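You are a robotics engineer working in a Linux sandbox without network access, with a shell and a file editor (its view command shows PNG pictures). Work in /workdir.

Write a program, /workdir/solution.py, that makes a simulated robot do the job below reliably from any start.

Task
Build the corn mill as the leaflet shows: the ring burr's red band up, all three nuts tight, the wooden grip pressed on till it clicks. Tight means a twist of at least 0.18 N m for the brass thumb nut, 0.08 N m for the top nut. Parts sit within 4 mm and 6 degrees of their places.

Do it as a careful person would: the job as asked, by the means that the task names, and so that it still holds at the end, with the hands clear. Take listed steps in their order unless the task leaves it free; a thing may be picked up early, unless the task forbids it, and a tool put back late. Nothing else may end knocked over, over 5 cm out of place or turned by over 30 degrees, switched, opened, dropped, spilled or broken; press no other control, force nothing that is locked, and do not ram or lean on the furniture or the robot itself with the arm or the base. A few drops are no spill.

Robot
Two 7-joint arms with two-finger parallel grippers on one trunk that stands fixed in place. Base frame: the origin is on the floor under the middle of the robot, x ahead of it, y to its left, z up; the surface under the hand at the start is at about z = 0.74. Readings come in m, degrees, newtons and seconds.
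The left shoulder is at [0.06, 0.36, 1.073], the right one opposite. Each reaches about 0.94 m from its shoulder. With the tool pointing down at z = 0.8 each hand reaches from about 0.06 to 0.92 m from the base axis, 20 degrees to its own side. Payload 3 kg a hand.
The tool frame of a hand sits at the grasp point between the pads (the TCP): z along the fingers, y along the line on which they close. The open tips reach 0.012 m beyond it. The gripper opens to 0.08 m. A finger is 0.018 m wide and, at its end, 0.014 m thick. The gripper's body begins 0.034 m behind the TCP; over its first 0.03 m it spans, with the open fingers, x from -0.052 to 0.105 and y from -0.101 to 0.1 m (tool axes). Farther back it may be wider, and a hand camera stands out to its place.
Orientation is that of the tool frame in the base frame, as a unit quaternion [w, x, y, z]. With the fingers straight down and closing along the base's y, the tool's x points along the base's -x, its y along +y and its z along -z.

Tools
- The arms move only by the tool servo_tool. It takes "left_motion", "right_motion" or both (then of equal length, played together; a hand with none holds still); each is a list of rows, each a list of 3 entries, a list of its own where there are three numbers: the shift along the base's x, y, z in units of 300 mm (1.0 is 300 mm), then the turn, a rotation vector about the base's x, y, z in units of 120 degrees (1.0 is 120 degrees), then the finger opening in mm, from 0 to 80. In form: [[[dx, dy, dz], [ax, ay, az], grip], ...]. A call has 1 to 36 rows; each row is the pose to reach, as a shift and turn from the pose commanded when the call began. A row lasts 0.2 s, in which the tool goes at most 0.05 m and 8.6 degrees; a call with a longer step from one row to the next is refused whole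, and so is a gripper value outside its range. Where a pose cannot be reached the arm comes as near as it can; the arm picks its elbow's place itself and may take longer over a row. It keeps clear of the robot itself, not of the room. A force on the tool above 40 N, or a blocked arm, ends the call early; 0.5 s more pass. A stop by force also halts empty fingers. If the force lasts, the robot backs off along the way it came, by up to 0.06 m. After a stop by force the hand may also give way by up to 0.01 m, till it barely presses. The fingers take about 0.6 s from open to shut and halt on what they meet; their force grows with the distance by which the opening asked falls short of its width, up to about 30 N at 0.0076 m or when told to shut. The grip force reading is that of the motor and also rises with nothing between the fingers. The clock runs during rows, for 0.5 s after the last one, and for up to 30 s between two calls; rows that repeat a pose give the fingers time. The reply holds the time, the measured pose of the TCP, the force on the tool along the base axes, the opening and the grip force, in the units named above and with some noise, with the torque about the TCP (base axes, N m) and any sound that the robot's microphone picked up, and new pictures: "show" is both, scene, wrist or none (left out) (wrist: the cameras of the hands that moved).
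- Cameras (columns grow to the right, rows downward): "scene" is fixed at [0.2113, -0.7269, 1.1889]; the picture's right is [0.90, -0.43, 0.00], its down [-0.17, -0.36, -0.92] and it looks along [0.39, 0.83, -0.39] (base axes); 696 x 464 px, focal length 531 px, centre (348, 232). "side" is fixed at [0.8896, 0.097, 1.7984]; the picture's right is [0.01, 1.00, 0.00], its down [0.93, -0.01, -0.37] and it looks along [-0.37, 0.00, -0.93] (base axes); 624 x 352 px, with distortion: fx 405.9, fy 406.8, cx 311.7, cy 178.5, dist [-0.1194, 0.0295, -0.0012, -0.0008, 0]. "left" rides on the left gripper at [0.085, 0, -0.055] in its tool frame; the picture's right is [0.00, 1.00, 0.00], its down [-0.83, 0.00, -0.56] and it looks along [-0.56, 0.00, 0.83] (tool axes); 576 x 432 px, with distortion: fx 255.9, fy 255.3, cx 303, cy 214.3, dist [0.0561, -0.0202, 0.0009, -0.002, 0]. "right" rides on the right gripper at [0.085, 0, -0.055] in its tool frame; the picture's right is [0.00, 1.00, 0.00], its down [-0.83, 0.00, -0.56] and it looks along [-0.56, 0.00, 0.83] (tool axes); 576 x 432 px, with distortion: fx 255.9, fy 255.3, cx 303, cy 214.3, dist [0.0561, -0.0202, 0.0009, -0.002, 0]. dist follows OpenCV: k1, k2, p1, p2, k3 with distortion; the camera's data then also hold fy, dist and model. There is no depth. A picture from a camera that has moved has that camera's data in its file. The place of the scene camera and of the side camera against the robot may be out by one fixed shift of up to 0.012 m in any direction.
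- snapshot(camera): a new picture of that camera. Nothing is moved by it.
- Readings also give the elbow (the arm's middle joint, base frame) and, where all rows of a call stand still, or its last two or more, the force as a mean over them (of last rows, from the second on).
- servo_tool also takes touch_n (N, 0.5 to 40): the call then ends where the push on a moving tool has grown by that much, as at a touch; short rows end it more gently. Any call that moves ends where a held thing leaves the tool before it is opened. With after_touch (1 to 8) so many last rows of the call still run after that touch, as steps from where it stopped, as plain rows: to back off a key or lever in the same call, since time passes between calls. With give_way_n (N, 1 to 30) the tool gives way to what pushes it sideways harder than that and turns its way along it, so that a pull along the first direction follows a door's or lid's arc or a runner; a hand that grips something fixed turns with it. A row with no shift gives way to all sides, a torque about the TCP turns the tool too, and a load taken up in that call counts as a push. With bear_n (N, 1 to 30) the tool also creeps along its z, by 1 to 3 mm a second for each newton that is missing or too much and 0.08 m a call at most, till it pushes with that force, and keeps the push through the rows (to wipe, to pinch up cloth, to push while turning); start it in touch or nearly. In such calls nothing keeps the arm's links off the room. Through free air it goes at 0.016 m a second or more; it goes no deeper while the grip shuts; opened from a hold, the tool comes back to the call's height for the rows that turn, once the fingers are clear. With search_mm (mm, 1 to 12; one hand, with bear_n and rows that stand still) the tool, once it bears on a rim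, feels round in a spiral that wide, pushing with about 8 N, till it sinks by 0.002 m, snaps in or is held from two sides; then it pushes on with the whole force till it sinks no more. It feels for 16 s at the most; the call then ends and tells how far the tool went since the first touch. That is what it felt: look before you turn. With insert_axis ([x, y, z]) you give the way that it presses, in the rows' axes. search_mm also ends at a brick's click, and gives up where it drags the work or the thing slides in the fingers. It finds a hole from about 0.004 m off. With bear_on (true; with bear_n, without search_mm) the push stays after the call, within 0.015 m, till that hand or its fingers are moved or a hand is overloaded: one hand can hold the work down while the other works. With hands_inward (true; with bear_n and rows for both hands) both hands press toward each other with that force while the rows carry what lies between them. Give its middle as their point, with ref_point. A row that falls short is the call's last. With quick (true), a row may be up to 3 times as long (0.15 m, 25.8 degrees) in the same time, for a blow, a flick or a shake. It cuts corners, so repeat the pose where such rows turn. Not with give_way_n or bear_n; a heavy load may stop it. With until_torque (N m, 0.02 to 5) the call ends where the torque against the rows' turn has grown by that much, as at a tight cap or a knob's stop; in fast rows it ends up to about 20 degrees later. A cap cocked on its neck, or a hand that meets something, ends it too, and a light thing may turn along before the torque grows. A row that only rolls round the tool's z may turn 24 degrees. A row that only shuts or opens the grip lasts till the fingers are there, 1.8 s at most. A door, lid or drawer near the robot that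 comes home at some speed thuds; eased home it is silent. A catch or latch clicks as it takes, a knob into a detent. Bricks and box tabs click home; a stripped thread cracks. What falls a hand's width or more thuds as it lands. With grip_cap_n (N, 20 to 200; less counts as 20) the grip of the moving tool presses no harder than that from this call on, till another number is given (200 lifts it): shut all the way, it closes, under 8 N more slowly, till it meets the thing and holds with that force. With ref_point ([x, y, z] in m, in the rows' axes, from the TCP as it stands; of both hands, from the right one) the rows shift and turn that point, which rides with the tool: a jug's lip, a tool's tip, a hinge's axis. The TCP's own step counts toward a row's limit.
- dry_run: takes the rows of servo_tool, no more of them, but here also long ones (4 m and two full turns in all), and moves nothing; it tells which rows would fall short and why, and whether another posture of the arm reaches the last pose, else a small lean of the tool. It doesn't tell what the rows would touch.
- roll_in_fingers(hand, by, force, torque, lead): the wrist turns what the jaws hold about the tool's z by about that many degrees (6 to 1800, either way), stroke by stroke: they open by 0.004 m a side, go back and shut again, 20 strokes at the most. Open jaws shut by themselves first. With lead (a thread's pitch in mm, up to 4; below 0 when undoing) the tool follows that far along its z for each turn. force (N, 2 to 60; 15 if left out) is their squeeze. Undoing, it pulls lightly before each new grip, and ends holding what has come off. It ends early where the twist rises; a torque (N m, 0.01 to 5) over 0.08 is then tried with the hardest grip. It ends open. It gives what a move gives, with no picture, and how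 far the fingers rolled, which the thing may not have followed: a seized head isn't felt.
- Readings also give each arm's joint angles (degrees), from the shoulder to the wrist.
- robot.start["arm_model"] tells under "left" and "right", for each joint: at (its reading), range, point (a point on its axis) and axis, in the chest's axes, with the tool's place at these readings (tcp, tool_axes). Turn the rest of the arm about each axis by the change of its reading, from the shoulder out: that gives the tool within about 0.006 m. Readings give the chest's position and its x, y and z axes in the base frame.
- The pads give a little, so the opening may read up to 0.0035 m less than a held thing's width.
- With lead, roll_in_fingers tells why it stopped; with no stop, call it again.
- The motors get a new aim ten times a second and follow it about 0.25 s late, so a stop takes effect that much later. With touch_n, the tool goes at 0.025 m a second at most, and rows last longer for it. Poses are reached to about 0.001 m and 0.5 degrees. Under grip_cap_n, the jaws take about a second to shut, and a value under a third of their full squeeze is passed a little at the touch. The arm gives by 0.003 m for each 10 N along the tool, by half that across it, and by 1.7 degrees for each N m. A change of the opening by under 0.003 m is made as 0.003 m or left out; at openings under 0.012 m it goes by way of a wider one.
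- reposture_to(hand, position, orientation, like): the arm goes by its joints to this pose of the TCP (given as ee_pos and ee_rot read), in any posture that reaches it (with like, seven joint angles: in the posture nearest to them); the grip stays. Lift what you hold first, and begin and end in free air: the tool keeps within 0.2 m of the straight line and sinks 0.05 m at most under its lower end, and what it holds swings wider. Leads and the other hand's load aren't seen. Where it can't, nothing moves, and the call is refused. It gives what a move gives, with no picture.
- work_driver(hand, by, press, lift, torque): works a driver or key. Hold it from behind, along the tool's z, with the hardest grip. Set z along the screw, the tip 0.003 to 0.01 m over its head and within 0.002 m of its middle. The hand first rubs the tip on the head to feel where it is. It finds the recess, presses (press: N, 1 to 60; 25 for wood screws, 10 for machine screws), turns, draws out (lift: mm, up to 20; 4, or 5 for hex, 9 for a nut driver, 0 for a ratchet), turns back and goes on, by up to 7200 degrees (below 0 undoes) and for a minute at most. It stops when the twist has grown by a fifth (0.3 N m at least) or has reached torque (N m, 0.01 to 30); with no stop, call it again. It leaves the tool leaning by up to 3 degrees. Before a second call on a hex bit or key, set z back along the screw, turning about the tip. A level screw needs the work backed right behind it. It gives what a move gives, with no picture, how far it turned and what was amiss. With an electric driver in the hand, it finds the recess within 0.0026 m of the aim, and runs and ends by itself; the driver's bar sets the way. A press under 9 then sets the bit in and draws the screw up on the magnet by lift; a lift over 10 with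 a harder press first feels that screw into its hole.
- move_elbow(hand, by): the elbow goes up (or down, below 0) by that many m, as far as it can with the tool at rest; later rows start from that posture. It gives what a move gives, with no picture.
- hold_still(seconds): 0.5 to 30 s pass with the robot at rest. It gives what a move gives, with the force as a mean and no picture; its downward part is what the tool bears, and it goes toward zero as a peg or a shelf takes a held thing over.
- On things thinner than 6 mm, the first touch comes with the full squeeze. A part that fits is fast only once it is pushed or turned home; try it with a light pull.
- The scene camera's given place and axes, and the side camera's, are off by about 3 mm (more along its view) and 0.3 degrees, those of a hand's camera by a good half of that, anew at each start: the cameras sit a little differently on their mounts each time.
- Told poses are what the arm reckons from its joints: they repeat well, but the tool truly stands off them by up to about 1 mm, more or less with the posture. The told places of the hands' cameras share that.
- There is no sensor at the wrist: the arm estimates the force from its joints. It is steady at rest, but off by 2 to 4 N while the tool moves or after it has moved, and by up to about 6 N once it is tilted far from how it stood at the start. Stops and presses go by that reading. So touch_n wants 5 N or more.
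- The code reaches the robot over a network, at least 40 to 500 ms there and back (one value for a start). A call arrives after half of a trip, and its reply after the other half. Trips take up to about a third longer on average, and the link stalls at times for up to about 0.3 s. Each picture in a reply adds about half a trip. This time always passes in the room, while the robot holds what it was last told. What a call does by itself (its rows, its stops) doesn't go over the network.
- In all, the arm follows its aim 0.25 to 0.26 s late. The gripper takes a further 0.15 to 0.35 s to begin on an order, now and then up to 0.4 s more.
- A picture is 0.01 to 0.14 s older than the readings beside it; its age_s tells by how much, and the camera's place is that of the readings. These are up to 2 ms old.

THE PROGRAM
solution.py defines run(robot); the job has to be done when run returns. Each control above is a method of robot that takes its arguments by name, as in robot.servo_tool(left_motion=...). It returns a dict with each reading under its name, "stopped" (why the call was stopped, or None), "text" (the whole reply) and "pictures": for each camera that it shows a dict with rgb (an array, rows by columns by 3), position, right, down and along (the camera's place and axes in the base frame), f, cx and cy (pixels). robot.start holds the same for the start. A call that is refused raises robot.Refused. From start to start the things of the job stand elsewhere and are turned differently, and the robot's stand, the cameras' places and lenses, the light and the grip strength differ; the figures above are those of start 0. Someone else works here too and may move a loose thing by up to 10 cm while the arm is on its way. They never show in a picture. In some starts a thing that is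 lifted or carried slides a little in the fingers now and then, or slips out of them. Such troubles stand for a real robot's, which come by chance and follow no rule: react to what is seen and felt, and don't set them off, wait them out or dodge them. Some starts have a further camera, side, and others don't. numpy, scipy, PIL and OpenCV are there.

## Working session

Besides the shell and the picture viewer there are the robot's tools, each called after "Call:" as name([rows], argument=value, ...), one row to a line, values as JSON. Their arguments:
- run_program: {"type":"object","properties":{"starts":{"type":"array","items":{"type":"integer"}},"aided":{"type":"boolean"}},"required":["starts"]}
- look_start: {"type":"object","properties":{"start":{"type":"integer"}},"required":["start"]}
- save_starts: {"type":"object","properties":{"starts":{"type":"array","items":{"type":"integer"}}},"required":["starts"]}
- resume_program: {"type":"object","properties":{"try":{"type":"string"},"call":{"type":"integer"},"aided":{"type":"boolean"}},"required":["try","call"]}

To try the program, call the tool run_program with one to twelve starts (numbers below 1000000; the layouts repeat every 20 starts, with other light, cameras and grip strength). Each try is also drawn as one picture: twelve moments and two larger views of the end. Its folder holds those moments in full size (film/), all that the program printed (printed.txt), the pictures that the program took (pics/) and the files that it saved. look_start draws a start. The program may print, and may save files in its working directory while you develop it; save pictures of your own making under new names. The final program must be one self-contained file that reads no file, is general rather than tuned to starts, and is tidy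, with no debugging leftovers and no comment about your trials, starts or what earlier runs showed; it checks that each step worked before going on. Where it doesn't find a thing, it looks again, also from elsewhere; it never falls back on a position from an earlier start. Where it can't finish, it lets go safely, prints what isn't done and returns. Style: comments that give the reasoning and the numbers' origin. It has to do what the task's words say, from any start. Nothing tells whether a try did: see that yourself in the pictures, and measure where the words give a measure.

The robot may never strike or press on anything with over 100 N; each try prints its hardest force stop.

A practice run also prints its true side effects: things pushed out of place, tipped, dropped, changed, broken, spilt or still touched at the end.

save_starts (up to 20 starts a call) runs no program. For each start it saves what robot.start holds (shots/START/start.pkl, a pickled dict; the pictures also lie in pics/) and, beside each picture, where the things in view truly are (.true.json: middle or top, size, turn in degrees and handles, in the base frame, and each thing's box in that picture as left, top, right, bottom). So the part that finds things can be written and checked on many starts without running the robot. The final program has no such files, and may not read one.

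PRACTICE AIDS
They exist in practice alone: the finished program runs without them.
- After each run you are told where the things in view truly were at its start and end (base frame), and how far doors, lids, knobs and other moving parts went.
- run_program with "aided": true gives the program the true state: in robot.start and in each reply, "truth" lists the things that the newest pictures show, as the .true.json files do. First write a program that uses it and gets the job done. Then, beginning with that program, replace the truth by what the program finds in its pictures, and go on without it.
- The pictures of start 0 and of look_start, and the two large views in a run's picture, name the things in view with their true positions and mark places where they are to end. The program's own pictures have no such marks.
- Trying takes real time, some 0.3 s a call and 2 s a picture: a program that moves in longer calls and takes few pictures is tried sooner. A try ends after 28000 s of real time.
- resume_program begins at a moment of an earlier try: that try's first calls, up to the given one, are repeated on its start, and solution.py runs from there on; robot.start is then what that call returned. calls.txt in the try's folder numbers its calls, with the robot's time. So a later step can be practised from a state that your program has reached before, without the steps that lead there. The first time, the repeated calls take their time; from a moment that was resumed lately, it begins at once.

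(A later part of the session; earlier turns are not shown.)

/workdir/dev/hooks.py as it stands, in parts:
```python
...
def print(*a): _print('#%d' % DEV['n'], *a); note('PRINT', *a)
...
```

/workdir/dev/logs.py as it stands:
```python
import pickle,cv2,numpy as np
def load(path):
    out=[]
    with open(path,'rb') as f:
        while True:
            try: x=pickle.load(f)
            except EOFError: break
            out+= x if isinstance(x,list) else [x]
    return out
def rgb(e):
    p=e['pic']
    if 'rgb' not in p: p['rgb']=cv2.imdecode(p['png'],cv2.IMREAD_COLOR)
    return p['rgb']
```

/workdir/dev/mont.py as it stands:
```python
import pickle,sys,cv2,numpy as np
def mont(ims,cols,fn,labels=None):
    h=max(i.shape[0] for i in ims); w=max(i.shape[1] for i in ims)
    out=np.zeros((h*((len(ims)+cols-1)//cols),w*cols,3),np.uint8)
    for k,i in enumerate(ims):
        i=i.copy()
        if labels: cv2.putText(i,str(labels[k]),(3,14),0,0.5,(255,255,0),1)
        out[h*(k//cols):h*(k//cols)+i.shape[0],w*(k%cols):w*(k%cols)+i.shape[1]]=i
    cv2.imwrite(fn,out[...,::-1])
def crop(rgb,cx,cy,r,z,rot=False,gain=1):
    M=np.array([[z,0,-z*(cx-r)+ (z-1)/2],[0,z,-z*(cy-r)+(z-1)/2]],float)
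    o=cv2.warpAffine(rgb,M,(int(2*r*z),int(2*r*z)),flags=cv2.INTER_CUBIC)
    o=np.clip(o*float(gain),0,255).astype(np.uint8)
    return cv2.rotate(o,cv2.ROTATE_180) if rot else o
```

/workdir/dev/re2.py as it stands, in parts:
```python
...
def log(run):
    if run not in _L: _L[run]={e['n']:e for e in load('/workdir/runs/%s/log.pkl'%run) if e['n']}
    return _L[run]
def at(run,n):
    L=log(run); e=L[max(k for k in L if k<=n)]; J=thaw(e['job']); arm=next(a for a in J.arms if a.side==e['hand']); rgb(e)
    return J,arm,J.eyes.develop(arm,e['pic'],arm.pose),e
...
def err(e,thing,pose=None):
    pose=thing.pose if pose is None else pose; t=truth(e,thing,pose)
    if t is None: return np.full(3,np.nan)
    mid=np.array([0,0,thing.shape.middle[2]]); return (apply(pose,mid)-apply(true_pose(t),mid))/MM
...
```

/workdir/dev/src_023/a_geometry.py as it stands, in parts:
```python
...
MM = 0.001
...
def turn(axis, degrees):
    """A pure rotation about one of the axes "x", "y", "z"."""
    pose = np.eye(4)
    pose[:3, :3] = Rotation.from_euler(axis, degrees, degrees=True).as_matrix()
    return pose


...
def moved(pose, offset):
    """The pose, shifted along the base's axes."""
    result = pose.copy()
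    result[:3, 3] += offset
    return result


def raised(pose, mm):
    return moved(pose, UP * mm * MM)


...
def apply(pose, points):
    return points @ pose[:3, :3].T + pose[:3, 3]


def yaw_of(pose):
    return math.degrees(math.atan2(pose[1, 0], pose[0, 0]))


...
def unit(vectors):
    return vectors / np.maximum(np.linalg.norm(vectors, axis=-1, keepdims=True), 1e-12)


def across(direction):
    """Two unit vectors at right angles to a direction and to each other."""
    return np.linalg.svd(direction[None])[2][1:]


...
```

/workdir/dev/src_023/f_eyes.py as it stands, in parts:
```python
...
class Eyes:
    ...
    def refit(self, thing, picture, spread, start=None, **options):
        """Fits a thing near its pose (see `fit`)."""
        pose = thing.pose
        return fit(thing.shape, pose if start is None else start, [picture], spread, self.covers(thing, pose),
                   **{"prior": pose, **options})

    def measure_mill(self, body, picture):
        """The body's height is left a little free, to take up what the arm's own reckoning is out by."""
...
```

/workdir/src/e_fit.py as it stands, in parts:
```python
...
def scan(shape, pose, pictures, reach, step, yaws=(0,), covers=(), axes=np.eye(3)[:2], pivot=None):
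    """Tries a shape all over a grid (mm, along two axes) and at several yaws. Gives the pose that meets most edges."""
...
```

```bash
cd /workdir && cat src/h_job.py; cat dev/exam.py dev/drops.py
```

```text
# ---------------------------------------------------------------- the job

def hold(width, z, x=0, y=0, yaw=0, tilt=0, cost=0.0, spare=0.0):
    return Hold(width, shift(x, y, z) @ hand_down(yaw, tilt), cost, spare)


def round_holds(width, z):
    """For a small round part. Right beside the mill, the leaflet or the arms' columns, the hand has to lean."""
    return [hold(width, z, tilt=tilt, cost=cost) for tilt, cost in ((0, 0), (20, 2.5), (-20, 4), (35, 4.5), (10, 5))]


def presses(top, xs=(0,), y=0, yaws=(90,)):
    """The shut finger tips aim 2.5 mm under a part's top, which presses with 5 to 10 N: enough to slide it."""
    return [hold(0, top - 2.5 + reach, x, y, yaw, tilt, cost=abs(x) / 25 + abs(tilt) / 10)
            for x in xs for yaw in yaws for tilt, reach in ((0, 12), (-20, 14.3), (30, 14.9))]


@dataclass
class Seat:
    """Where a part goes: down along the axis of a pin. Heights are in mm, in the pin's axes."""
    pin: Thing
    entry: float  # where the part first meets the pin
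    height: float  # where it comes to rest
    short: float = 0  # the hand would hit the mill on the last mm, so the part is let go this much higher
    slack: float = 3  # how far off its seat it may seem


class Job(Porter):
    """The steps of the leaflet."""

    def __init__(self, robot):
        self.leaflet, self.wall = Thing("leaflet", LEAFLET, symmetry=360), Thing("wall", WALL)
        body = Thing("mill body", BODY, (0.34, -0.28), 360)
        self.posts = [Thing("post", POST, base=body, offset=shift(x, 0, 85)) for x in (-POST_X, POST_X)]
        # The drawer is held near its front, with the palm leaning away from the body.
        self.drawer = Thing("drawer", DRAWER, (0.27, -0.42), 360, [
            hold(55.4, 22, y=y, yaw=yaw, tilt=tilt, cost=(y - 25 + abs(abs(tilt) - 15)) / 20)
            for y in (25, 40) for yaw, tilt in ((90, -15), (-90, 15), (-90, 25), (90, -10))],
            presses(36, y=-3, yaws=(0, 180)))
        # The thin spindle can cling to a pad and lean with it by some 10 mm, so the fingers open wide for it.
        self.block = Thing("peg block", PEG_BLOCK, (0.24, -0.35), 90, slides=[hold(7.8, 121, spare=30)])  # its handle
        self.block_home = None
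        # The spindle's hexagon stands square to its block, so its turn is known but for 30 degrees.
        self.spindle = Thing("spindle", SPINDLE, None, 30, [hold(7.8, 115, spare=30)], base=self.block,
                             offset=shift(z=6))
        # Burrs and hopper go far down the spindle. With the hand tilted, that passes between the palm and the camera.
        self.cone = Thing("cone burr", CONE, (0.01, -0.02), 0, [hold(22.1, 30, tilt=t) for t in (48, 45, 42, 0)])
        self.ring = Thing("ring burr", RING, (0.03, -0.04), 0, [hold(53.5, 28, tilt=t) for t in (45, 42, 0)])
        self.hopper = Thing("hopper", HOPPER, (0.52, -0.45), 0,
                            [hold(3.6, 54, y=y, tilt=tilt) for y in (47.2, -47.2) for tilt in (40, 0)])
        self.bridge = Thing("bridge", BRIDGE, (-0.22, -0.21), 180,
                            [hold(21.8, 14, x, cost=abs(x) / 8) for x in (0, 32, -32)], presses(12, (20, -20, 45, -45)))
        self.thumb_nuts = [Thing("thumb nut", THUMB_NUT, (0.28, -0.97), 0, round_holds(24.7, 17)) for _ in self.posts]
        self.spacer = Thing("spacer", SPACER, (0.04, -0.09), 0, round_holds(18.2, 17))
        self.crank = Thing("crank", CRANK, (0.86, -0.13), 360, [hold(15.3, 13.5, x=32, yaw=yaw) for yaw in (0, 180)],
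                           presses(10, (32,), yaws=(90, -90)))
        self.peg = Thing("crank's peg", PEG, base=self.crank, offset=shift(CRANK_ARM))
        self.top_nut = Thing("top nut", TOP_NUT, (0.04, -0.05), 0, round_holds(25, 19))
        self.grip = Thing("grip", GRIP, (0.26, -0.39), 0, round_holds(26.8, 30))
        # The large and striking things are sought first.
        super().__init__(robot, [self.leaflet, self.wall, body, *self.posts, self.drawer, self.block, self.spindle,
                                 self.hopper, self.bridge, self.crank, *self.thumb_nuts, self.grip, self.ring,
                                 self.cone, self.spacer, self.top_nut], body)

    def steps(self):
        body, spindle, stack = self.mill, self.spindle, self.stack
        yield "find the parts", self.find_all
        yield "put the drawer in", self.insert_drawer
        yield "push the drawer home", self.push_drawer
        yield "put the peg block back", self.return_block
        yield "fit the spindle", partial(stack, spindle, Seat(body, 65, 50, slack=5))
        # Seen from straight above, the small cone's height shows only roughly.
        yield "fit the cone burr", partial(stack, self.cone, Seat(spindle, 143, 18, short=12, slack=12))
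        yield "fit the ring burr", partial(stack, self.ring, Seat(body, 193, 67, short=9))
        yield "fit the hopper", partial(stack, self.hopper, Seat(body, 193, 87))
        yield "fit the bridge", partial(stack, self.bridge, Seat(body, 161, 138, short=11), Seat(spindle, 143, 116))
        for nut, post in zip(self.thumb_nuts, self.posts):
            yield "put a thumb nut on", partial(stack, nut, Seat(post, 76, 71, slack=4))
            yield "tighten that thumb nut", partial(self.tighten_thumb_nut, nut)
        yield "fit the spacer", partial(stack, self.spacer, Seat(spindle, 143, 100))
        yield "fit the crank", partial(stack, self.crank, Seat(spindle, 143, 120))
        yield "put the top nut on", partial(stack, self.top_nut, Seat(spindle, 143, 136.5, slack=4))
        yield "tighten the top nut", self.tighten_top_nut
        yield "point the crank along the bridge", self.point_crank
        yield "put the grip on", partial(stack, self.grip, Seat(self.peg, 21.3, 13, slack=4))
        yield "press the grip home", self.press_grip

    def find_all(self):
        if self.wall.lost:
            self.survey(self.leaflet, self.wall)
        for thing in self.missing():
            self.find(thing)
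        self.block_home = self.block.pose

    def return_block(self):
        """If the block had to make way for the drawer, it goes back while the spindle still gives a hold."""
        for _ in range(3):
            self.find(self.block)
            if not self.slid[self.block] or gap(self.block.pose, self.block_home) < 25 * MM:
                return
            if plan := self.plan_slide(self.block, [self.block_home[:2, 3]]):
                self.clear(plan.pick.blockers, plan.pick.sweep, [self.block])
                self.slide(self.block, plan)
        raise Trouble("the peg block isn't back in its place")

    # -------- the drawer

    def drawer_at(self, y, z=14.0):
        """A pose of the drawer before or in the body. Home is at y = -58; its runners are at z = 14."""
        return self.mill.pose @ shift(0, y, z)

    def check_drawer(self, picture, y):
        """Measures the drawer, which should be in as far as y. Tells by how many mm it isn't."""
        self.eyes.measure_mill(self.mill, picture)
        self.drawer.pose = self.drawer_at(y + 4)
        found = self.eyes.measure_rise(self.drawer, picture, self.mill.pose[:3, 1] * (-140 - y) * MM)
        if found.support < FOUND:
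            raise Trouble("the drawer doesn't show in its opening")
        self.drawer.pose = found.pose
        return y - self.drawer.offset[1, 3] / MM

    def insert_drawer(self):
        """Held by its sides, the drawer goes in by 40 mm before the palm nears the body; there it lies safely."""
        drawer = self.drawer
        arm, _ = self.fetch(drawer, [self.drawer_at(-172, 70), self.drawer_at(-172), self.drawer_at(-108)], [np.eye(4)])
        picture = self.eyes.look(arm)
        self.eyes.measure_mill(self.mill, picture)
        self.eyes.review(picture, self.mill)
        for z in (15.3, 14, 16.5):  # the opening is 2.7 mm higher than the drawer
            arm.put(self.drawer_at(-164, 24), 5, touch_n=TOUCH)
            self.aim(arm, self.mill)
            arm.lower(self.drawer_at(-164, z), searches=0)
            arm.advance(self.drawer_at(-115, z) @ inverse(drawer.offset))
            if gap(drawer.pose, self.drawer_at(-115, z)) < 8 * MM:
                break
            arm.put(self.drawer_at(-164, z), 5)
        else:
            raise Trouble("the drawer doesn't go into its opening")
        arm.let_go(self.mill)
        drawer.pose = self.drawer_at(-115)
        arm.move(raised(arm.pose, 45), 15)

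    def push_drawer(self):
        """The fingers push the front on both sides of the knob; they touch it with the tool 24 mm before the drawer."""
        start = self.drawer.offset[1, 3] / MM - 40
        stations = [(start, 90), (start, 38), (-80, 38)]
        hands = [hand_down(yaw, tilt) for yaw, tilt in ((90, -15), (-90, 15), (-90, 25), (90, -10))]
        options = self.planner.options(self.arms, [[self.drawer_at(*at) @ hand for at in stations] for hand in hands],
                                       30, ignore=[self.drawer])
        if not options:
            raise Trouble("no hand gets at the drawer's front")
        arm, hand = options[0].arm, hands[options[0].number]
        self.planner.start(options[0])
        arm.set_grip(30)
        self.eyes.measure_mill(self.mill, self.eyes.look(arm))
        if arm.advance(self.drawer_at(start, 38) @ hand) > 3:
            arm.move(self.drawer_at(start, 90) @ hand)
            self.check_drawer(self.eyes.look(arm), -115)
            raise Trouble("the hand met something before the drawer")
        if arm.advance(self.drawer_at(-88, 38) @ hand) < 3:  # the last mm go slowly, so that it comes home gently
            arm.move(self.drawer_at(-79, 38) @ hand, 1.5, touch_n=TOUCH)
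        arm.move(moved(arm.pose, -15 * MM * self.mill.pose[:3, 1]))
        arm.move(self.drawer_at(-110, 90) @ hand)
        self.drawer.pose = self.drawer_at(-58)
        if self.check_drawer(self.eyes.look(arm), -58) > 2.5:
            raise Trouble("the drawer isn't home")

    # -------- parts that go onto a pin

    def aim(self, arm, pin):
        """Measures the mill, the held part and the pin in one picture, so that the camera's errors cancel."""
        picture = self.eyes.look(arm)
        self.eyes.measure_mill(self.mill, picture)
        self.eyes.measure_load(arm.held, picture)
        if pin is self.peg:
            self.eyes.measure_crank(self.crank, picture)
        elif pin is not self.mill and not self.eyes.measure_pin(pin, picture):
            # The part hides the pin's top. For a look, the hand steps aside with a bar, and back with a round part.
            hand, side = hand_shape(round(arm.opening)), arm.pose[:3, 1]
            steps = [side, -side] if arm.held.symmetry else [np.cross(side, UP)]
            arm.move(max((moved(arm.pose, 25 * MM * step) for step in steps),
                         key=lambda tool: self.planner.room(hand, tool)), touch_n=TOUCH)
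            self.eyes.measure_pin(pin, self.eyes.look(arm))

    def turn_in_crank(self, arm, seat):
        """The crank's hexagon has some 15 degrees of play each way, so few tries meet the spindle's."""
        for yaw in (0, 30, 15, -15):
            axis = moved(seat.pin.pose, np.r_[(self.crank.pose - seat.pin.pose @ shift(z=131))[:2, 3], 0])
            arm.put(axis @ shift(z=132) @ turn("z", yaw), 5)
            if arm.lower(axis @ shift(z=seat.height - 1) @ turn("z", yaw), searches=0):
                arm.put(spun(self.crank.pose, -yaw, self.crank.pose[:3, 3]), 5)
                return True
            arm.move(raised(arm.pose, 2))
        return False

    def thread(self, arm, seats, twist):
        """Takes the held part from above a pin down to its seat."""
        part = arm.held
        self.aim(arm, seats[0].pin)
        for seat in seats:
            def at(height, seat=seat):
                return seat.pin.pose @ shift(z=height) @ twist

            if arm.put(at(seat.entry + 4), 5, touch_n=TOUCH + 2):
                raise Trouble(f"the {part.name} met something over the mill")
            arm.put(between(part.pose, at(seat.entry + 4), 0.5))  # the joints stick a little, and then overshoot
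            if part is self.crank:
                done = arm.lower(at(132)) and self.turn_in_crank(arm, seat)
            else:
                done = arm.lower(at(seat.height + (seat.short or -1)))
            if not done:
                raise Trouble(f"the {part.name} doesn't go down")

    def check_seat(self, arm, part, seat):
        """Sees that a part sits where it should: from where the hand is, and in doubt from other sides."""
        fits = []
        for count in range(3):
            picture = self.view(part.pose[:3, 3], 0.2, (10, -10)) if count else self.eyes.look(arm)
            if picture:
                self.eyes.measure_mill(self.mill, picture)
                self.eyes.measure_pin(self.spindle, picture)
                fits.append(self.eyes.measure_rise(part, picture, UP * (seat.entry - seat.height) * MM))
                if fits[-1].support > SEATED and fits[-1].pose[2, 3] - part.pose[2, 3] < seat.slack * MM:
                    return
        found = max(fits, key=support_of)
        if found.support < FOUND:
            part.lose()
            raise Trouble(f"the {part.name} doesn't show on the mill")
        part.pose = found.pose
        raise Trouble(f"the {part.name} hangs over its seat")

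    @staticmethod
    def retreat(arm):
        arm.move(raised(arm.pose, max(45, (FINGERS_ABOVE_MILL - arm.pose[2, 3]) / MM)), 15)

    def stack(self, part, seat, *before):
        """Fits a part onto a pin; `before` is another pin that it has to pass first."""
        seats = [*before, seat]
        way = [each.pin.pose @ shift(z=z) for each in seats for z in (each.entry + 4, each.height + each.short)]
        arm, twist = self.fetch(part, [raised(way[0], 21), *way], part.turns)
        with suppress(Slip):  # what slips out over its pin may well land on its seat
            self.thread(arm, seats, twist)
        arm.held = None
        arm.set_grip(arm.release)
        part.base, part.offset, part.lost = seat.pin, shift(z=seat.height), False
        if part is self.bridge:
            part.offset = part.offset @ twist
        if part is self.crank:
            part.offset = part.offset @ turn("y", 4)  # it droops till its end lies on the thumb nut
        self.retreat(arm)
        self.check_seat(arm, part, seat)

    # -------- nuts and grip

    def reach(self, part, sweep=0):
        """Takes upright open fingers round a part on the mill, with room to roll clockwise by so many degrees."""
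        plan = cheapest(self.picks(part, part.holds[0], self.arms,
                                   lambda tool: [tool @ turn("z", roll) for roll in range(30, sweep + 1, 30)]))
        if plan is None:
            raise Trouble(f"no hand gets at the {part.name} on the mill")
        self.surround(part, plan)
        return plan.pick.arm, plan.hold

    def centre_on(self, arm, nut, hold):
        """Sees how far down a nut is, and centres the open fingers on it. Gives its height on its pin in mm."""
        picture = self.eyes.look(arm)
        self.eyes.measure_mill(self.mill, picture)
        found = self.eyes.measure_rise(nut, picture, -UP * 4 * MM)
        if found.support < FOUND:
            raise Trouble(f"the {nut.name} doesn't show between the fingers")
        nut.offset = shift(z=(inverse(nut.base.pose) @ found.pose)[2, 3] / MM)
        arm.move(moved(hand_down(yaw_of(arm.pose) + 180), found.pose[:3, 3] + UP * hold.tool[2, 3]))
        return nut.offset[2, 3] / MM

    def tighten_thumb_nut(self, nut):
        """Six turns of 1 mm take it down to the bridge. The wrist's twist is a rough reading, hence 0.25 N m."""
        arm, hold = self.reach(nut, 150)
        for _ in range(7):
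            text = arm.call("roll_in_fingers", hand=arm.side, by=720, force=30, lead=1.0, torque=0.25)["text"]
            arm.set_grip(hold.opening)
            slips_at = re.search(r"slip, at about ([\d.]+)", text)
            firm = "rose to the torque" in text or slips_at and float(slips_at[1]) > 0.2
            if self.centre_on(arm, nut, hold) < 67.5 and firm:
                nut.offset = shift(z=65)
                self.retreat(arm)
                return
        raise Trouble("the thumb nut doesn't get tight")

    @staticmethod
    def stroke(arm, degrees, press=0.0):
        """Shuts, turns the top nut clockwise and opens again, pressing it down by so many mm of the arm's give."""
        arm.set_grip(0)
        arm.nudge(-UP * press)
        arm.roll(degrees, sink=bool(press) * degrees / 360)
        arm.nudge(UP * press)
        arm.set_grip(36)
        arm.roll(-degrees)

    def hard_stroke(self, arm):
        """A stroke of 50 degrees with 25 N down and 16 N toward the mill's front, where its base is longest.

        The fingers close along the sideways push, as they couldn't hold both by friction, and lean with it. Either
        force brakes the spindle by about 0.003 N m a newton. Tells that brake's twist.
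        """
        front = -self.mill.pose[:3, 1]
        lead = (yaw_of(arm.pose) - yaw_of(self.mill.pose) - 25) % 180
        arm.roll(lead)
        arm.servo([(np.zeros(3), 3 * np.cross(UP, front))])
        free = arm.force
        arm.set_grip(0)
        arm.press(-25 * UP, free)
        arm.press(-25 * UP + 16 * front, free)
        with suppress(Trouble):  # a stop by force only leaves the brake weak
            arm.roll(50, 6, sink=1.7)  # the pads creep down the nut meanwhile
        brake = 0.003 * (arm.force - free) @ (UP - front)
        arm.press(-15 * UP, free)
        arm.press(np.zeros(3), free)
        arm.set_grip(36)
        arm.roll(-lead - 50)
        return brake

    def crank_bearing(self, arm):
        """Degrees from the mill's x to the crank. The nut hides it when it points away, so the hand rolls to see."""
        for roll in (0, 120, 240):
            arm.roll(roll)
            shows = self.eyes.measure_crank(self.crank, self.eyes.look(arm))
            arm.roll(-roll)
            if shows:
                return yaw_of(inverse(self.mill.pose) @ self.crank.pose)
        raise Trouble("the crank doesn't show on the spindle")

    def tighten_top_nut(self):
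        """The spindle turns freely, and the crank's hexagon slips under 0.08 N m; but pressed, the spindle is braked
        in its bearings. The nut is as tight as that brake is strong once it takes the crank along."""
        nut = self.top_nut
        arm, hold = self.reach(nut, 240)
        height, bearing = self.centre_on(arm, nut, hold), self.crank_bearing(arm)
        for _ in range(12):  # six turns of 1 mm take it down to the crank, at 130 mm
            for _ in range(3 if height > 133.5 else 1):
                self.stroke(arm, 240, 3.5)
            height, before, bearing = self.centre_on(arm, nut, hold), bearing, self.crank_bearing(arm)
            if abs(wrap(bearing - before)) > 30 and height < 133.5:
                break
        proofs = 0
        for _ in range(8):  # the brake's strength wavers, and the nut keeps the best of it
            brake = self.hard_stroke(arm)
            height, before, bearing = self.centre_on(arm, nut, hold), bearing, self.crank_bearing(arm)
            proofs += brake > 0.1 and wrap(before - bearing) > 15 and height < 133.5
            if proofs == 3:
                nut.offset = shift(z=130)
                return self.retreat(arm)
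        raise Trouble("the top nut doesn't get tight")

    def point_crank(self):
        """Turned on by its nut, the crank goes back over the thumb nut, which bears it when the grip is pressed on."""
        arm, hold = self.reach(self.top_nut, 240)
        for _ in range(10):
            self.centre_on(arm, self.top_nut, hold)
            bearing = self.crank_bearing(arm)
            if abs(bearing) < 4:
                self.top_nut.offset = shift(z=130)
                return self.retreat(arm)
            left = bearing % 360
            self.stroke(arm, min(240, left - 15 if left > 40 else left))
        raise Trouble("the crank doesn't stop over the thumb nut")

    def press_grip(self):
        """It snaps on at 15 to 18 N; at 30 N the fingers would slide on it."""
        arm, hold = self.reach(self.grip)
        free, arm.clicked = arm.push, False
        arm.set_grip(0)
        for force in (22, 28):
            arm.stay(15, bear_n=force)
            if arm.clicked:
                break
        arm.unload(free)
        arm.set_grip(hold.release)
        self.retreat(arm)
        if not arm.clicked:
            raise Trouble("the grip didn't click")
        self.grip.offset = shift(z=10)
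        self.check_seat(arm, self.grip, Seat(self.peg, 21.3, 10))

    # -------- the whole

    def attempt(self, step):
        """Does a step, and after trouble tries it again. Gives the last trouble if it stays undone."""
        trouble = None
        self.tries.clear()
        for _ in range(8):
            try:
                if trouble:
                    self.recover()
                    if self.mill.pose is not None:
                        self.find(self.mill)
                step()
                return None
            except Trouble as newest:
                trouble = newest
                print(f"Trouble: {trouble}.")
        return trouble

    def clear_hands(self):
        self.recover()
        for arm in self.arms:
            self.planner.park(arm)


def run(robot):
    job = Job(robot)
    steps = list(job.steps())
    for number, (name, step) in enumerate(steps):
        if trouble := job.attempt(step):
            print(f"Stopped, as {trouble}. Not done: {', '.join(name for name, _ in steps[number:])}.")
            break
    else:
        print("The mill is built.")
    job.attempt(job.clear_hands)
from drops import *
import sys
TUMBLES={'spindle':('y',(80,100)),'crank':('x',(0,90,127,180,233,270)),'bridge':('x',(0,90)),'drawer':('y',(0,90,180,270))}
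def examine(E,thing,place,pictures):
    shape=thing.shape; axis,angles=TUMBLES.get(thing.name,('y',range(0,181,20)))
    radius=shape.radius/MM; step=min(radius/7,np.sort(shape.high-shape.low)[1]/MM/4,6)
    covers=E.covers(thing,on_table(*place[:2])); fits=[]
    for a in angles:
        yaws=np.arange(0,360,np.degrees(2*step/radius)) if a%180 or thing.symmetry==360 or thing.name=='bridge' else (0,)
        pose=scan(shape,shape.laid(turn(axis,a),place),pictures[:1],0.7*radius,step,yaws,covers)
        f=shake(shape,pose,pictures,step,covers); fits.append(f)
    return fits
if __name__=='__main__':
  ims=[];lab=[]
  for c in cases():
    if len(c['views'])<3 or (c['truth']['tilt']<10)!=(sys.argv[1]=='up') or (len(sys.argv)>2 and c['name'] not in sys.argv[2:]): continue
    J,arm,P0,e=at(c['run'],c['views'][0]); pics=[at(c['run'],n)[2] for n in c['views'][1:]]
    cen=np.array(c['truth']['centre'])
    thing=min((t for t in J.things if t.name==c['name']),key=lambda t:np.linalg.norm(t.pose[:3,3]-cen))
    if thing.tint is None: thing.tint=(0.03,-0.04)
    t0=time.process_time()
    sp=J.eyes.spots(thing,[P0]); d=[round(np.linalg.norm((s-cen)[:2])/MM) for s in sp]
    place=sp[int(np.argmin(d))] if d and min(d)<0.7*thing.shape.radius/MM else cen+[.005,.005,0]
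    fits=sorted(examine(J.eyes,thing,place,pics+[P0]),key=lambda f:-f.support); f=fits[0]
    mid=apply(f.pose,thing.shape.middle)
    print(c['run'][-3:],c['name'],'tilt',c['truth']['tilt'],'spots',d[:5],'err',((mid-cen)/MM).round(1),'h %.1f'%(thing.shape.height(f.pose)/MM),' '.join('%.0f:%.2f'%(lean_of(g.pose),g.support) for g in fits[:6]),'%.0fs'%(time.process_time()-t0),flush=True)
    ims.append(overlay(pics[0],[(thing.shape,f.pose,[])],z=230)); lab.append('%s %d'%(c['run'][-3:],c['truth']['tilt']))
  mont(ims,6,'/workdir/v/a.png',lab)
from re2 import *
import re,ast
def cases(runs=('025_start320','025_start321','025_start322','025_start324','025_start325','025_start326')):
    out=[]
    for r in runs:
        L=log(r)
        for l in open('/workdir/runs/%s/notes.txt'%r):
            if l.startswith('DROP'):
                i=l.index('{'); cur=dict(run=r,name=l[5:i].strip(),truth=ast.literal_eval(l[i:]),views=[]); out.append(cur)
            if l.startswith('VIEWED'):
                n=int(l.split()[-1])
                if n in L: cur['views'].append(n)
    return out
if __name__=='__main__':
    ims=[];lab=[]
    for c in cases():
        if c['truth']['tilt']<10 or not c['views']: continue
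        J,arm,P,e=at(c['run'],c['views'][min(1,len(c['views'])-1)])
        px=P.project(np.array(c['truth']['centre'])); r=max(c['truth']['size'])*0.75/P.pixel_size(np.array(c['truth']['centre']))+8
        ims.append(crop(e['pic']['rgb'],*px,r,115/r,gain=1.2)); lab.append('%s %s %d'%(c['run'][-3:],c['name'][:6],c['truth']['tilt']))
    mont(ims,6,'/workdir/v/a.png',lab)
```

```bash
cd /workdir && cat dev/re2.py dev/hooks.py dev/ed.py; cat dev/lib.py | head -60; ls runs | tail -30
```

```text
import os
os.environ['OMP_NUM_THREADS']=os.environ['OPENBLAS_NUM_THREADS']='1'
from lib import *
import io,time
TRUE_NAME = {'drawer': 'meal drawer', 'hopper': 'copper hopper', 'thumb nut': 'brass thumb nut', 'grip': 'wooden grip', 'leaflet': 'mill leaflet'}
def thaw(data):
    class Loader(pickle.Unpickler):
        def persistent_load(self,key): return None if key in('robot','none') else SOL.__dict__[key[6:]]
    return Loader(io.BytesIO(data)).load()
_L={}
def log(run):
    if run not in _L: _L[run]={e['n']:e for e in load('/workdir/runs/%s/log.pkl'%run) if e['n']}
    return _L[run]
def at(run,n):
    L=log(run); e=L[max(k for k in L if k<=n)]; J=thaw(e['job']); arm=next(a for a in J.arms if a.side==e['hand']); rgb(e)
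    return J,arm,J.eyes.develop(arm,e['pic'],arm.pose),e
def truth(e,thing,pose=None):
    pose=thing.pose if pose is None else pose
    ts=[t for t in e['truth'] or [] if t['name']==TRUE_NAME.get(thing.name,thing.name)]
    return min(ts,key=lambda t:np.linalg.norm(np.array(t['centre'])-pose[:3,3])) if ts else None
def err(e,thing,pose=None):
    pose=thing.pose if pose is None else pose; t=truth(e,thing,pose)
    if t is None: return np.full(3,np.nan)
    mid=np.array([0,0,thing.shape.middle[2]]); return (apply(pose,mid)-apply(true_pose(t),mid))/MM
def show(J,P,things,full=True,z=1):
    return overlay(P,[(t.shape,t.pose,J.eyes.covers(t,t.pose)) for t in things],z=z if full else 430,box=(288,216,288) if full else None)[72*z:-72*z] if full else overlay(P,[(t.shape,t.pose,J.eyes.covers(t,t.pose)) for t in things],z=430)


# ---------------------------------------------------------------- development hooks (not in the final program)
import io, os, pickle, sys, time, traceback
np.set_printoptions(suppress=True, precision=1, linewidth=220, floatmode='fixed')
NOTE = open('notes.txt', 'w')
_print = print
def note(*a): _print(*a, file=NOTE, flush=True)
def print(*a): _print('#%d' % DEV['n'], *a); note('PRINT', *a)
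DEV = dict(n=0, job=None, truth=[], step=0, picture=None)
SHAPE_NAMES = {id(v): k for k, v in list(globals().items()) if isinstance(v, Shape)}
TRUE_NAME = {'drawer': 'meal drawer', 'hopper': 'copper hopper', 'thumb nut': 'brass thumb nut', 'grip': 'wooden grip', 'leaflet': 'mill leaflet'}
TRUE_OFFSET = {'mill body': shift(0, 22.5), 'meal drawer': shift(0, -33), 'crank': shift(-38), 'mill leaflet': shift(0, -96.5)}

class Saver(pickle.Pickler):
    def persistent_id(self, o):
        if isinstance(o, Shape): return 'shape:' + SHAPE_NAMES[id(o)]
        if isinstance(o, Spy): return 'robot'
        if isinstance(o, type) and o.__name__ in ('Job', 'Arm', 'Thing', 'Hold', 'Eyes', 'Planner', 'Kinematics', 'Seat'): return 'shape:' + o.__name__
        if isinstance(o, dict) and o is DEV['job'].arms[0].readings.get('pictures'): return 'none'
def freeze(job):
    b = io.BytesIO(); Saver(b).dump(job); return b.getvalue()
def thaw(data, robot):
    class Loader(pickle.Unpickler):
        def persistent_load(self, key): return robot if key == 'robot' else None if key == 'none' else globals()[key[6:]]
    return Loader(io.BytesIO(data)).load()
def stack_names():
    return '>'.join(f.name for f in traceback.extract_stack() if f.filename == traceback.extract_stack()[-1].filename and f.name not in (
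        'call', 'servo', 'attempt', 'move', 'put', 'run', 'spied', 'record', 'stack_names', 'wrapped', 'logged', 'stay', 'shoot', '<genexpr>', 'step_logged', 'hop'))
def body_frame():
    mill = DEV['job'].mill
    return np.eye(4) if mill.pose is None else inverse(mill.pose)

class Spy:
    def __init__(self, robot): self.robot, self.start, self.Refused = robot, robot.start, robot.Refused
    def __getattr__(self, control):
        def spied(**a):
            side = a.get('hand') or a.get('camera') or ('left' if 'left_motion' in a else 'right' if 'right_motion' in a else None)
            try: r = getattr(self.robot, control)(**a)
            except self.Refused as e:
                note('REFUSED', control, side, stack_names(), e); raise
            DEV['n'] += 1
            try: record(side, a, {**DEV['job'].arms[0].readings, 'truth': None, 'pictures': None, **r})
            except Exception: note('HOOK', traceback.format_exc())
            return r
        def record(side, a, r):
            if r.get('truth') and r['pictures']: DEV['truth'] = r['truth']
            if control == 'hold_still' and a['seconds'] == 0.5: return r
            B = body_frame(); line = '#%d t%.0f %s %s' % (DEV['n'], r['t'], control[:4], stack_names())
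            if side in ('left', 'right'):
                R = Rotation.from_quat(np.roll(r[side + '_ee_rot'], -1)).as_matrix(); Rb = B[:3, :3] @ R
                line += ' %s p%s yaw %.0f lean %.0f F%s w%.1f' % (side[0], apply(B, np.array(r[side + '_ee_pos'])) / MM, math.degrees(math.atan2(-Rb[0, 1], Rb[1, 1])), math.degrees(math.acos(min(1, -R[2, 2]))),
                        B[:3, :3] @ r[side + '_contact_force'], r[side + '_gripper_width'] / MM)
                if control[:4] in ('repo', 'roll'): line += ' q%s' % np.round(r[side + '_joint angles']).astype(int)
            opts = {k: v for k, v in a.items() if 'motion' not in k and k not in ('hand', 'position', 'orientation', 'like', 'camera', 'insert_axis')}
            extra = [l.replace("the force on the tool changed by as much as was asked; the commanded pose now lies on the row's line, as far along as the tool got", 'TOUCH')
                     for l in r['text'].split('\n') if l and not l.startswith(('t:', 'chest', 'left_', 'right_', 'left joints', 'right joints', 'truth'))]
            note(line, opts or '', extra or '')
            if control == 'snapshot':
                pic = dict(r['pictures'][side]); pic['png'] = cv2.imencode('.png', pic.pop('rgb'))[1]
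                with open('log.pkl', 'ab') as f:
                    pickle.dump(dict(n=DEV['n'], where=stack_names(), hand=side, pic=pic, truth=r.get('truth'), job=freeze(DEV['job'])), f)
            return r
        return spied

def versus(thing, pose=None):
    """belief in the body's frame, and its error against the truth"""
    pose = thing.pose if pose is None else pose
    if pose is None: return '%s ?' % thing.name
    P = body_frame() @ pose if thing is not DEV['job'].mill else pose
    text = '%s%s %s yaw %.1f lean %.1f' % (thing.name, ' LOST' if thing.lost else '', P[:3, 3] / MM, yaw_of(P), lean_of(P))
    ts = [t for t in DEV['truth'] if t['name'] == TRUE_NAME.get(thing.name, thing.name)]
    if ts:
        t = min(ts, key=lambda t: np.linalg.norm(np.array(t['centre']) - pose[:3, 3]))
        T = moved(turn('z', t['yaw']), [*t['centre'][:2], t['foot_top_z'][0]]) @ TRUE_OFFSET.get(t['name'], np.eye(4))
        mid = np.array([0, 0, thing.shape.middle[2]])
        e = body_frame()[:3, :3] @ (apply(pose, mid) - apply(T, mid)) / MM
        text += ' ERR%s%s' % (e, '!!' if np.linalg.norm(e) > 3 else '')
        if thing.symmetry: text += ' dyaw %.1f' % wrap(yaw_of(pose) - t['yaw'], thing.symmetry)
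        if t.get('tilt', 0) > 1.5: text += ' truetilt %.0f' % t['tilt']
        if 'nut' in thing.name or thing.name in ('spindle', 'crank'): text += ' trueyaw %.1f' % t['yaw']
    return text
def watch(name):
    inner = getattr(Eyes, name)
    def wrapped(self, thing, *a, **k):
        t0 = time.process_time(); DEV['supports'] = outer = DEV.get('supports', []); DEV['supports'] = mine = []
        try:
            r = inner(self, thing, *a, **k); return r
        finally:
            DEV['supports'] = outer + mine if len(traceback.extract_stack()) and stack_names().endswith(('measure_mill', 'review')) else []
            if not stack_names().endswith('measure_mill'):
                r = locals().get('r')
                note('     ', name, versus(thing, r.pose if isinstance(r, Fit) else None), 'sup', ' '.join(mine[-4:]), '(%.1fs)' % (time.process_time() - t0))
    setattr(Eyes, name, wrapped)
for _n in ('confirm', 'measure_mill', 'measure_pin', 'measure_load', 'measure_rise', 'measure_crank'): watch(_n)
_fit = fit
def fit(*a, **k):
    r = _fit(*a, **k); DEV.setdefault('supports', []).append('%.2f/%d' % (r.support, r.points)); return r
_search = Eyes.search
def search(self, wanted, pictures):
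    t0 = time.process_time(); _search(self, wanted, pictures)
    for t in wanted: note('      search', versus(t))
    note('      search took %.0fs' % (time.process_time() - t0))
Eyes.search = search
_surround = Porter.surround
def logged(self, part, plan):
    note('  PLAN', part.name, plan.pick.arm.side, 'hold', (part.holds + part.slides if type(part.holds) is type(part.slides) else [*part.holds, *part.slides]).index(plan.hold), 'cost %.1f' % plan.cost)
    _surround(self, part, plan)
Porter.surround = logged

def run(robot):
    robot = Spy(robot); first = 0
    if robot.start['t'] > 1:
        spec = open('/workdir/dev/resume.txt').read().split()
        state = pickle.load(open('/workdir/runs/%s/state_%s.pkl' % tuple(spec[:2]), 'rb'))
        job = thaw(state['job'], robot); first = state['step']; DEV['n'] = int(spec[1]); last = int(spec[2]) if len(spec) > 2 else 99
        job.arms[0].readings.update(robot.start)
    else:
        job = Job(robot); last = int(open('/workdir/dev/last.txt').read()) if os.path.exists('/workdir/dev/last.txt') else 99
        with open('log.pkl', 'ab') as f: pickle.dump(dict(n=0, where='start', start={k: v for k, v in robot.start.items()}), f)
    DEV['job'] = job; DEV['truth'] = robot.start.get('truth', [])
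    steps = list(job.steps())
    for number, (name, step) in list(enumerate(steps))[first:last + 1]:
        note('==== STEP %d %s at call %d cpu %.0f' % (number, name, DEV['n'], time.process_time()))
        pickle.dump(dict(job=freeze(job), step=number), open('state_%d.pkl' % DEV['n'], 'wb'))
        if trouble := job.attempt(step):
            print(f"Stopped, as {trouble}. Not done: {', '.join(name for name, _ in steps[number:])}.")
            break
    else:
        print("The mill is built.")
    job.attempt(job.clear_hands)
    note('==== END cpu %.0f' % time.process_time())
def edit(p,*pairs):
    p='/workdir/src/'+p if not p.startswith('/') else p
    s=open(p).read()
    for a,b in pairs:
        assert s.count(a)==1,(p,a,s.count(a))
        s=s.replace(a,b)
    open(p,'w').write(s)
def span(p,a,b):
    s=open('/workdir/src/'+p).read(); i=s.index(a); return s[i:s.index(b,i)]
import sys,glob,types,pickle,os
sys.path.insert(0,'/workdir/dev')
_m=types.ModuleType('sol'); sys.modules['sol']=_m
for _f in sorted(glob.glob('/workdir/src/*.py')):
    exec(compile(open(_f).read(),_f,'exec'),_m.__dict__)
globals().update({k:v for k,v in _m.__dict__.items() if not k.startswith('__')})
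SOL=_m
from logs import load,rgb
from mont import mont,crop
np.set_printoptions(suppress=True,precision=2,linewidth=200)
SHAPES = {'mill body': BODY, 'meal drawer': DRAWER, 'spindle': SPINDLE, 'cone burr': CONE, 'ring burr': RING, 'copper hopper': HOPPER, 'bridge': BRIDGE,
          'brass thumb nut': THUMB_NUT, 'spacer': SPACER, 'crank': CRANK, 'top nut': TOP_NUT, 'wooden grip': GRIP, 'peg block': PEG_BLOCK, 'mill leaflet': LEAFLET}
OFFSET = {'mill body': shift(0, 22.5), 'meal drawer': shift(0, -33), 'crank': shift(-38), 'mill leaflet': shift(0, -96.5)}
def true_pose(t):
    return moved(turn('z', t['yaw']), [*t['centre'][:2], t['foot_top_z'][0]]) @ OFFSET.get(t['name'], np.eye(4))
STARTS=[101,103,111,124,135,147,157,169,178,199]
NOMINAL=np.eye(4); NOMINAL[:3,:3]=np.array([[0,1,0],[-0.827,0,-0.5623],[-0.5623,0,0.827]]).T; NOMINAL[:3,:3]=Rotation.from_matrix(NOMINAL[:3,:3]).as_matrix(); NOMINAL[:3,3]=[0.085,0,-0.055]
def told(p):
    T=np.eye(4); T[:3,:3]=Rotation.from_matrix(np.array([p['right'],p['down'],p['along']]).T).as_matrix(); T[:3,3]=p['position']; return T
def pic(e,mount=None,held=True):
    rgb(e); p=e['pic']
    if e['hand'] not in('left','right'): return Picture(p,told(p))
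    cov=[(finger_shape(round(e['w'])),e['pose'])]
    if held and e['held']: cov.append((SHAPES[e['held']],e['pose']@e['in_hand']))
    return Picture(p,e['pose']@(NOMINAL if mount is None else mount),cov)
def overlay(P,items,z=3,box=None,gain=1.0):
    """items: (shape,pose,covers)"""
    os_=[(Outline(P,s,T,c,4),T) for s,T,c in items]
    if box is None:
        px=np.vstack([o.draw(T)[0] for o,T in os_ if len(o)]); c=(px.min(0)+px.max(0))/2; r=(px.max(0)-px.min(0)).max()/2+6
    else: c,r=np.array(box[:2]),box[2]
    if z>40: z=z/(2*r)
    im=crop(np.clip(P.rgb*gain,0,255).astype(np.uint8),c[0],c[1],r,z)
    for o,T in os_:
        if not len(o): continue
        px,n=o.draw(T); off,cl=o.find(T,2)
        for p,a,b in zip(px,off,cl):
            q=((p-(c-r))*z+(z-1)/2)
            cv2.circle(im,tuple(np.rint(q*16).astype(int)),18,(0,255,0) if b>0.4 and abs(a)<0.7 else (255,0,255),-1,cv2.LINE_AA,4)
    return im
018_start229
019_start225
019_start229
020_start229
021_start229
022_start300
022_start301
022_start302
022_start303
022_start304
022_start306
023_start307
023_start308
023_start310
023_start311
023_start312
023_start313
023_start314
023_start315
023_start316
023_start317
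023_start318
023_start319
024_start307
025_start320
025_start321
025_start322
025_start324
025_start325
025_start326
```

```bash
cd /workdir && cat dev/n.py dev/exp_drop.py; grep -n "spindle" runs/023_start313/notes.txt | head -30
```

```text
import sys,re
# usage: n.py run from to [-v]   (call numbers); hides travel and snapshots unless -v
a,b=int(sys.argv[2]),int(sys.argv[3]); n=0
for l in open('/workdir/runs/%s/notes.txt'%sys.argv[1]):
    m=re.match(r'#(\d+)',l)
    if m: n=int(m.group(1))
    if not a<=n<=b: continue
    if '-v' not in sys.argv and m and (' snap ' in l or (' repo ' in l and '[\'' not in l)): continue
    if '-e' in sys.argv and m and not re.search("stopped|heard|search_mm",l): continue
    l=re.sub(r'\[\s+','[',l.rstrip()); l=re.sub(r'  +',' ',l); l=re.sub(r'(serv|snap|repo|roll) (\S*>)?(\w+>\w+)',r'\3',l); l=l.replace('stopped: stopped in ','').replace(" lean 0.0","").replace("{'touch_n': 6}","T6")
    print(l[:260])

def run(robot):
    robot = Spy(robot); job = Job(robot); DEV['job'] = job; DEV['truth'] = robot.start.get('truth', [])
    with open('log.pkl', 'ab') as f: pickle.dump(dict(n=0, where='start', start={k: v for k, v in robot.start.items()}), f)
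    job.attempt(job.find_all)
    rng = np.random.default_rng(int(robot.start['left_ee_pos'][0] * 1e4))
    parts = [job.spindle, job.cone, job.ring, job.hopper, *job.thumb_nuts, job.spacer, job.top_nut, job.grip, job.crank, job.bridge, job.drawer]
    for part in parts:
        try:
            job.tries.clear()
            job.find(part.root)
            plan = cheapest(plan for h in part.holds for plan in job.picks(part, h, job.arms) if not plan.pick.blockers)
            if plan is None: note('SKIP', part.name); continue
            before = part.pose
            arm = job.take(part, plan)
            to = unit(np.r_[(job.mill.pose - arm.pose)[:2, 3], 0]) * 0.7 + UP * 0.7
            far = np.linalg.norm((job.mill.pose - arm.pose)[:2, 3])
            k = int(rng.integers(0, 5)) if far > 0.25 else int(rng.integers(0, 2))
            if far < 0.2: to = UP + np.r_[rng.normal(size=2) * 0.2, 0]
            arm.held = None; part.lose()
            rows = [[list(to * 0.025 * (i + 1) / 0.3), [0, 0, 0], 0 if i < k else arm.release + 6] for i in range(k + 3)]
            arm.grip = min(80, arm.release + 6)
            arm.call('servo_tool', **{arm.side + '_motion': rows}, touch_n=None) if False else arm.call('servo_tool', **{arm.side + '_motion': rows})
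            job.recover(); arm.call('hold_still', seconds=3)
            ts = []
            for cam in ('scene', arm.side):
                ts += [t for t in robot.robot.snapshot(camera=cam)['truth'] if t['name'] == TRUE_NAME.get(part.name, part.name)]; DEV['n'] += 1
            others = [n.pose[:2, 3] for n in job.thumb_nuts if n is not part]
            if part in job.thumb_nuts: ts = [t for t in ts if np.linalg.norm(np.array(t['centre'][:2]) - others[0]) > 0.012]
            if not ts: _print('DROP', part.name, 'k', k, 'not seen'); continue
            t = ts[0]; c = np.array(t['centre'])
            _print('DROP', part.name, 'k', k, 'went %.0f' % (np.linalg.norm(c[:2] - before[:2, 3]) / MM), 'tilt', t['tilt'], 'z', t['foot_top_z'])
            note('DROP', part.name, t)
            part.pose = on_table(*c[:2]) @ (shift(-70, 0, 6) @ turn('y', 90) if part is job.spindle else shift(*-part.shape.middle[:2] / MM))
            if c[2] < 0.7: continue
            for d in (0.36, 0.2, 0.2):
                job.view(np.r_[c[:2], TABLE] + np.r_[rng.normal(size=2) * 0.05 * d, 0], d); note('VIEWED', part.name, d, DEV['n'])
            part.lost = False
        except Trouble as e:
            _print('trouble', part.name, e)
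            job.attempt(job.recover)
    job.attempt(job.clear_hands)
    pickle.dump(dict(job=freeze(job), step=1), open('state_%d.pkl' % DEV['n'], 'wb'))
70:==== STEP 4 fit the spindle at call 53 cpu 36
71:  PLAN spindle left hold 0 cost 0.3
80:      measure_pin spindle [-229.1   66.1    6.0] yaw 84.8 lean 0.2 ERR[-1.3 -0.2 -0.0] dyaw 0.3 trueyaw -113.0 sup 0.63/128 (0.0s)
86:      measure_pin spindle [-229.2   66.0    6.0] yaw 84.6 lean 0.1 ERR[-1.5  0.1 -0.0] dyaw 0.2 trueyaw -113.0 sup 0.63/168 (0.1s)
97:      measure_load spindle [-2.7 -2.5 86.5] yaw 60.4 lean 1.5 ERR[-1.5 -1.3 14.4]!! dyaw -0.2 truetilt 2 trueyaw -137.0 sup 0.32/177 (0.1s)
114:PRINT Trouble: the spindle doesn't go down.
131:PRINT Trouble: the spindle can't be put down there.
149:PRINT Trouble: the spindle can't be put down there.
167:PRINT Trouble: the spindle can't be put down there.
188:      measure_pin spindle [-237.7  -44.4    6.1] yaw 86.9 lean 0.0 ERR[ -1.3 -63.6  14.0]!! dyaw -5.6 truetilt 102 trueyaw -105.0 sup 0.15/63 (0.0s)
189:  PLAN spindle right hold 0 cost 0.6
197:      measure_pin spindle [-236.9  -44.1    6.1] yaw 146.7 lean 0.0 ERR[ -0.5 -63.3  14.0]!! dyaw -5.8 truetilt 102 trueyaw -105.0 sup 0.02/130 (0.0s)
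202:      measure_pin spindle [-236.6  -44.3    6.1] yaw 146.8 lean 0.0 ERR[ -0.2 -63.4  14.0]!! dyaw -5.7 truetilt 102 trueyaw -105.0 sup 0.02/166 (0.0s)
209:PRINT Trouble: the fingers didn't get the spindle.
216:  PLAN spindle left hold 0 cost 2.3
223:      measure_pin spindle [-237.8  -44.1    6.1] yaw 57.1 lean 0.0 ERR[ -1.4 -63.3  14.0]!! dyaw -5.4 truetilt 102 trueyaw -105.0 sup 0.05/127 (0.0s)
227:      measure_pin spindle [-237.8  -43.9    6.1] yaw 57.1 lean 0.0 ERR[ -1.4 -63.0  14.0]!! dyaw -5.5 truetilt 102 trueyaw -105.0 sup 0.08/165 (0.0s)
233:PRINT Trouble: the fingers didn't get the spindle.
240:  PLAN spindle right hold 0 cost 2.6
247:      measure_pin spindle [-236.9  -44.4    6.1] yaw 146.9 lean 0.0 ERR[ -0.6 -63.5  14.0]!! dyaw -5.6 truetilt 102 trueyaw -105.0 sup 0.02/129 (0.0s)
252:      measure_pin spindle [-236.7  -44.2    6.1] yaw 147.0 lean 0.0 ERR[ -0.3 -63.4  14.0]!! dyaw -5.5 truetilt 102 trueyaw -105.0 sup 0.02/165 (0.0s)
259:PRINT Trouble: the fingers didn't get the spindle.
268:  PLAN spindle left hold 0 cost 4.2
273:      measure_pin spindle [-237.8  -44.6    6.1] yaw 117.1 lean 0.0 ERR[ -1.4 -63.8  14.0]!! dyaw -5.4 truetilt 102 trueyaw -105.0 sup 0.04/132 (0.0s)
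278:      measure_pin spindle [-237.6  -44.3    6.1] yaw 117.0 lean 0.0 ERR[ -1.2 -63.5  14.0]!! dyaw -5.5 truetilt 102 trueyaw -105.0 sup 0.06/168 (0.0s)
284:PRINT Trouble: the fingers didn't get the spindle.
285:PRINT Stopped, as the fingers didn't get the spindle. Not done: fit the spindle, fit the cone burr, fit the ring burr, fit the hopper, fit the bridge, put a thumb nut on, tighten that thumb nut, put a thumb nut on, tighten that thumb nut, fit the spacer, fit the crank, put the top nut on, tighten the top nut, point the crank along the bridge, put the grip on, press the grip home.
```

```bash
cd /workdir/dev && cp -r ../src src_024 && cat > t_load.py <<'E'
from re2 import *
import sys,copy
def new(self, part, picture):
    pose, tool = part.pose, part.base.pose
    level = moved(turn("z", yaw_of(tool)), tool[:3, 3])
    axes = across(unit(apply(pose, part.shape.middle) - picture.eye))
    fits=[]
    for sag in range(0,25,6):
        prior=raised(pose,-sag)
        start=scan(part.shape, prior, [picture], 4.5, 0.75, axes=axes)
        fits.append(self.refit(part, picture, (1.2, 0.7, 4, 1, 4, 1 if part.symmetry else 0), start, frame=level, prior=prior))
    return fits
for run in sorted(glob.glob('/workdir/runs/023_*')):
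    run=os.path.basename(run); L=log(run); prev=None
    for n,e in L.items():
        if e['where'].endswith('aim>look') and prev!=(e['where'],n-3):
            J,arm,P,e=at(run,n); part=arm.held
            if part is None: continue
            prev=(e['where'],n)
            J.eyes.measure_mill(J.mill,P)
            e0=err(e,part); fits=new(J.eyes,part,P)
            best=max(fits,key=lambda f:f.support)
            d=lambda f:(apply(f.pose,part.shape.middle)-apply(part.pose,part.shape.middle))[2]/MM
            print(run[-3:],n,part.name[:8].ljust(8),'e0',e0.round(1),' '.join('%.0f:%.2f/%d'%(d(f),f.support,f.points) for f in fits),'err',err(e,part,best.pose).round(1),'!!' if abs(err(e,part,best.pose)[2])>2.5 else '')
E
python t_load.py > /tmp/tl.txt; grep -c . /tmp/tl.txt; grep '!!' /tmp/tl.txt; grep -E "^(313|307)" /tmp/tl.txt
```

```text
116
311 79 spindle  e0 [ 0.5 -1.2 -0.4] 1:0.53/199 -3:0.52/191 -8:0.52/171 -19:0.36/147 -24:0.56/100 err [  0.6  -1.  -24. ] !!
314 415 crank    e0 [0.5 1.1 8.5] -4:0.57/226 -4:0.53/235 -4:0.68/223 -14:0.22/212 -26:0.07/215 err [0.5 0.8 7. ] !!
315 400 crank    e0 [0.2 0.5 5. ] -1:0.46/255 -2:0.53/244 -11:0.24/221 -13:0.23/221 -25:0.06/224 err [0.1 0.2 4. ] !!
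317 96 spindle  e0 [ 1.5 -0.3  0.8] 1:0.49/197 -2:0.47/190 -8:0.40/177 -15:0.37/155 -24:0.50/117 err [  1.2  -0.4 -22.9] !!
307 57 drawer   e0 [-0.1 -0.8  0.6] 0:0.64/766 -6:0.38/761 -11:0.32/744 -17:0.29/589 -24:0.35/551 err [-0.  -0.9  1. ] 
307 89 spindle  e0 [-0.1 -0.8  0.6] -0:0.62/196 -2:0.62/191 -8:0.53/169 -18:0.36/164 -25:0.47/123 err [ 0.6 -1.5 -1.8] 
313 38 drawer   e0 [ 0.8  0.7 -0.2] 0:0.54/766 -5:0.36/780 -11:0.22/752 -16:0.34/666 -23:0.27/561 err [0.7 0.6 0.3] 
313 72 spindle  e0 [ 0.4 -0.8 18. ] -4:0.33/191 -9:0.38/162 -17:0.58/147 -16:0.46/146 -22:0.53/121 err [0.7 0.8 1. ] 
```

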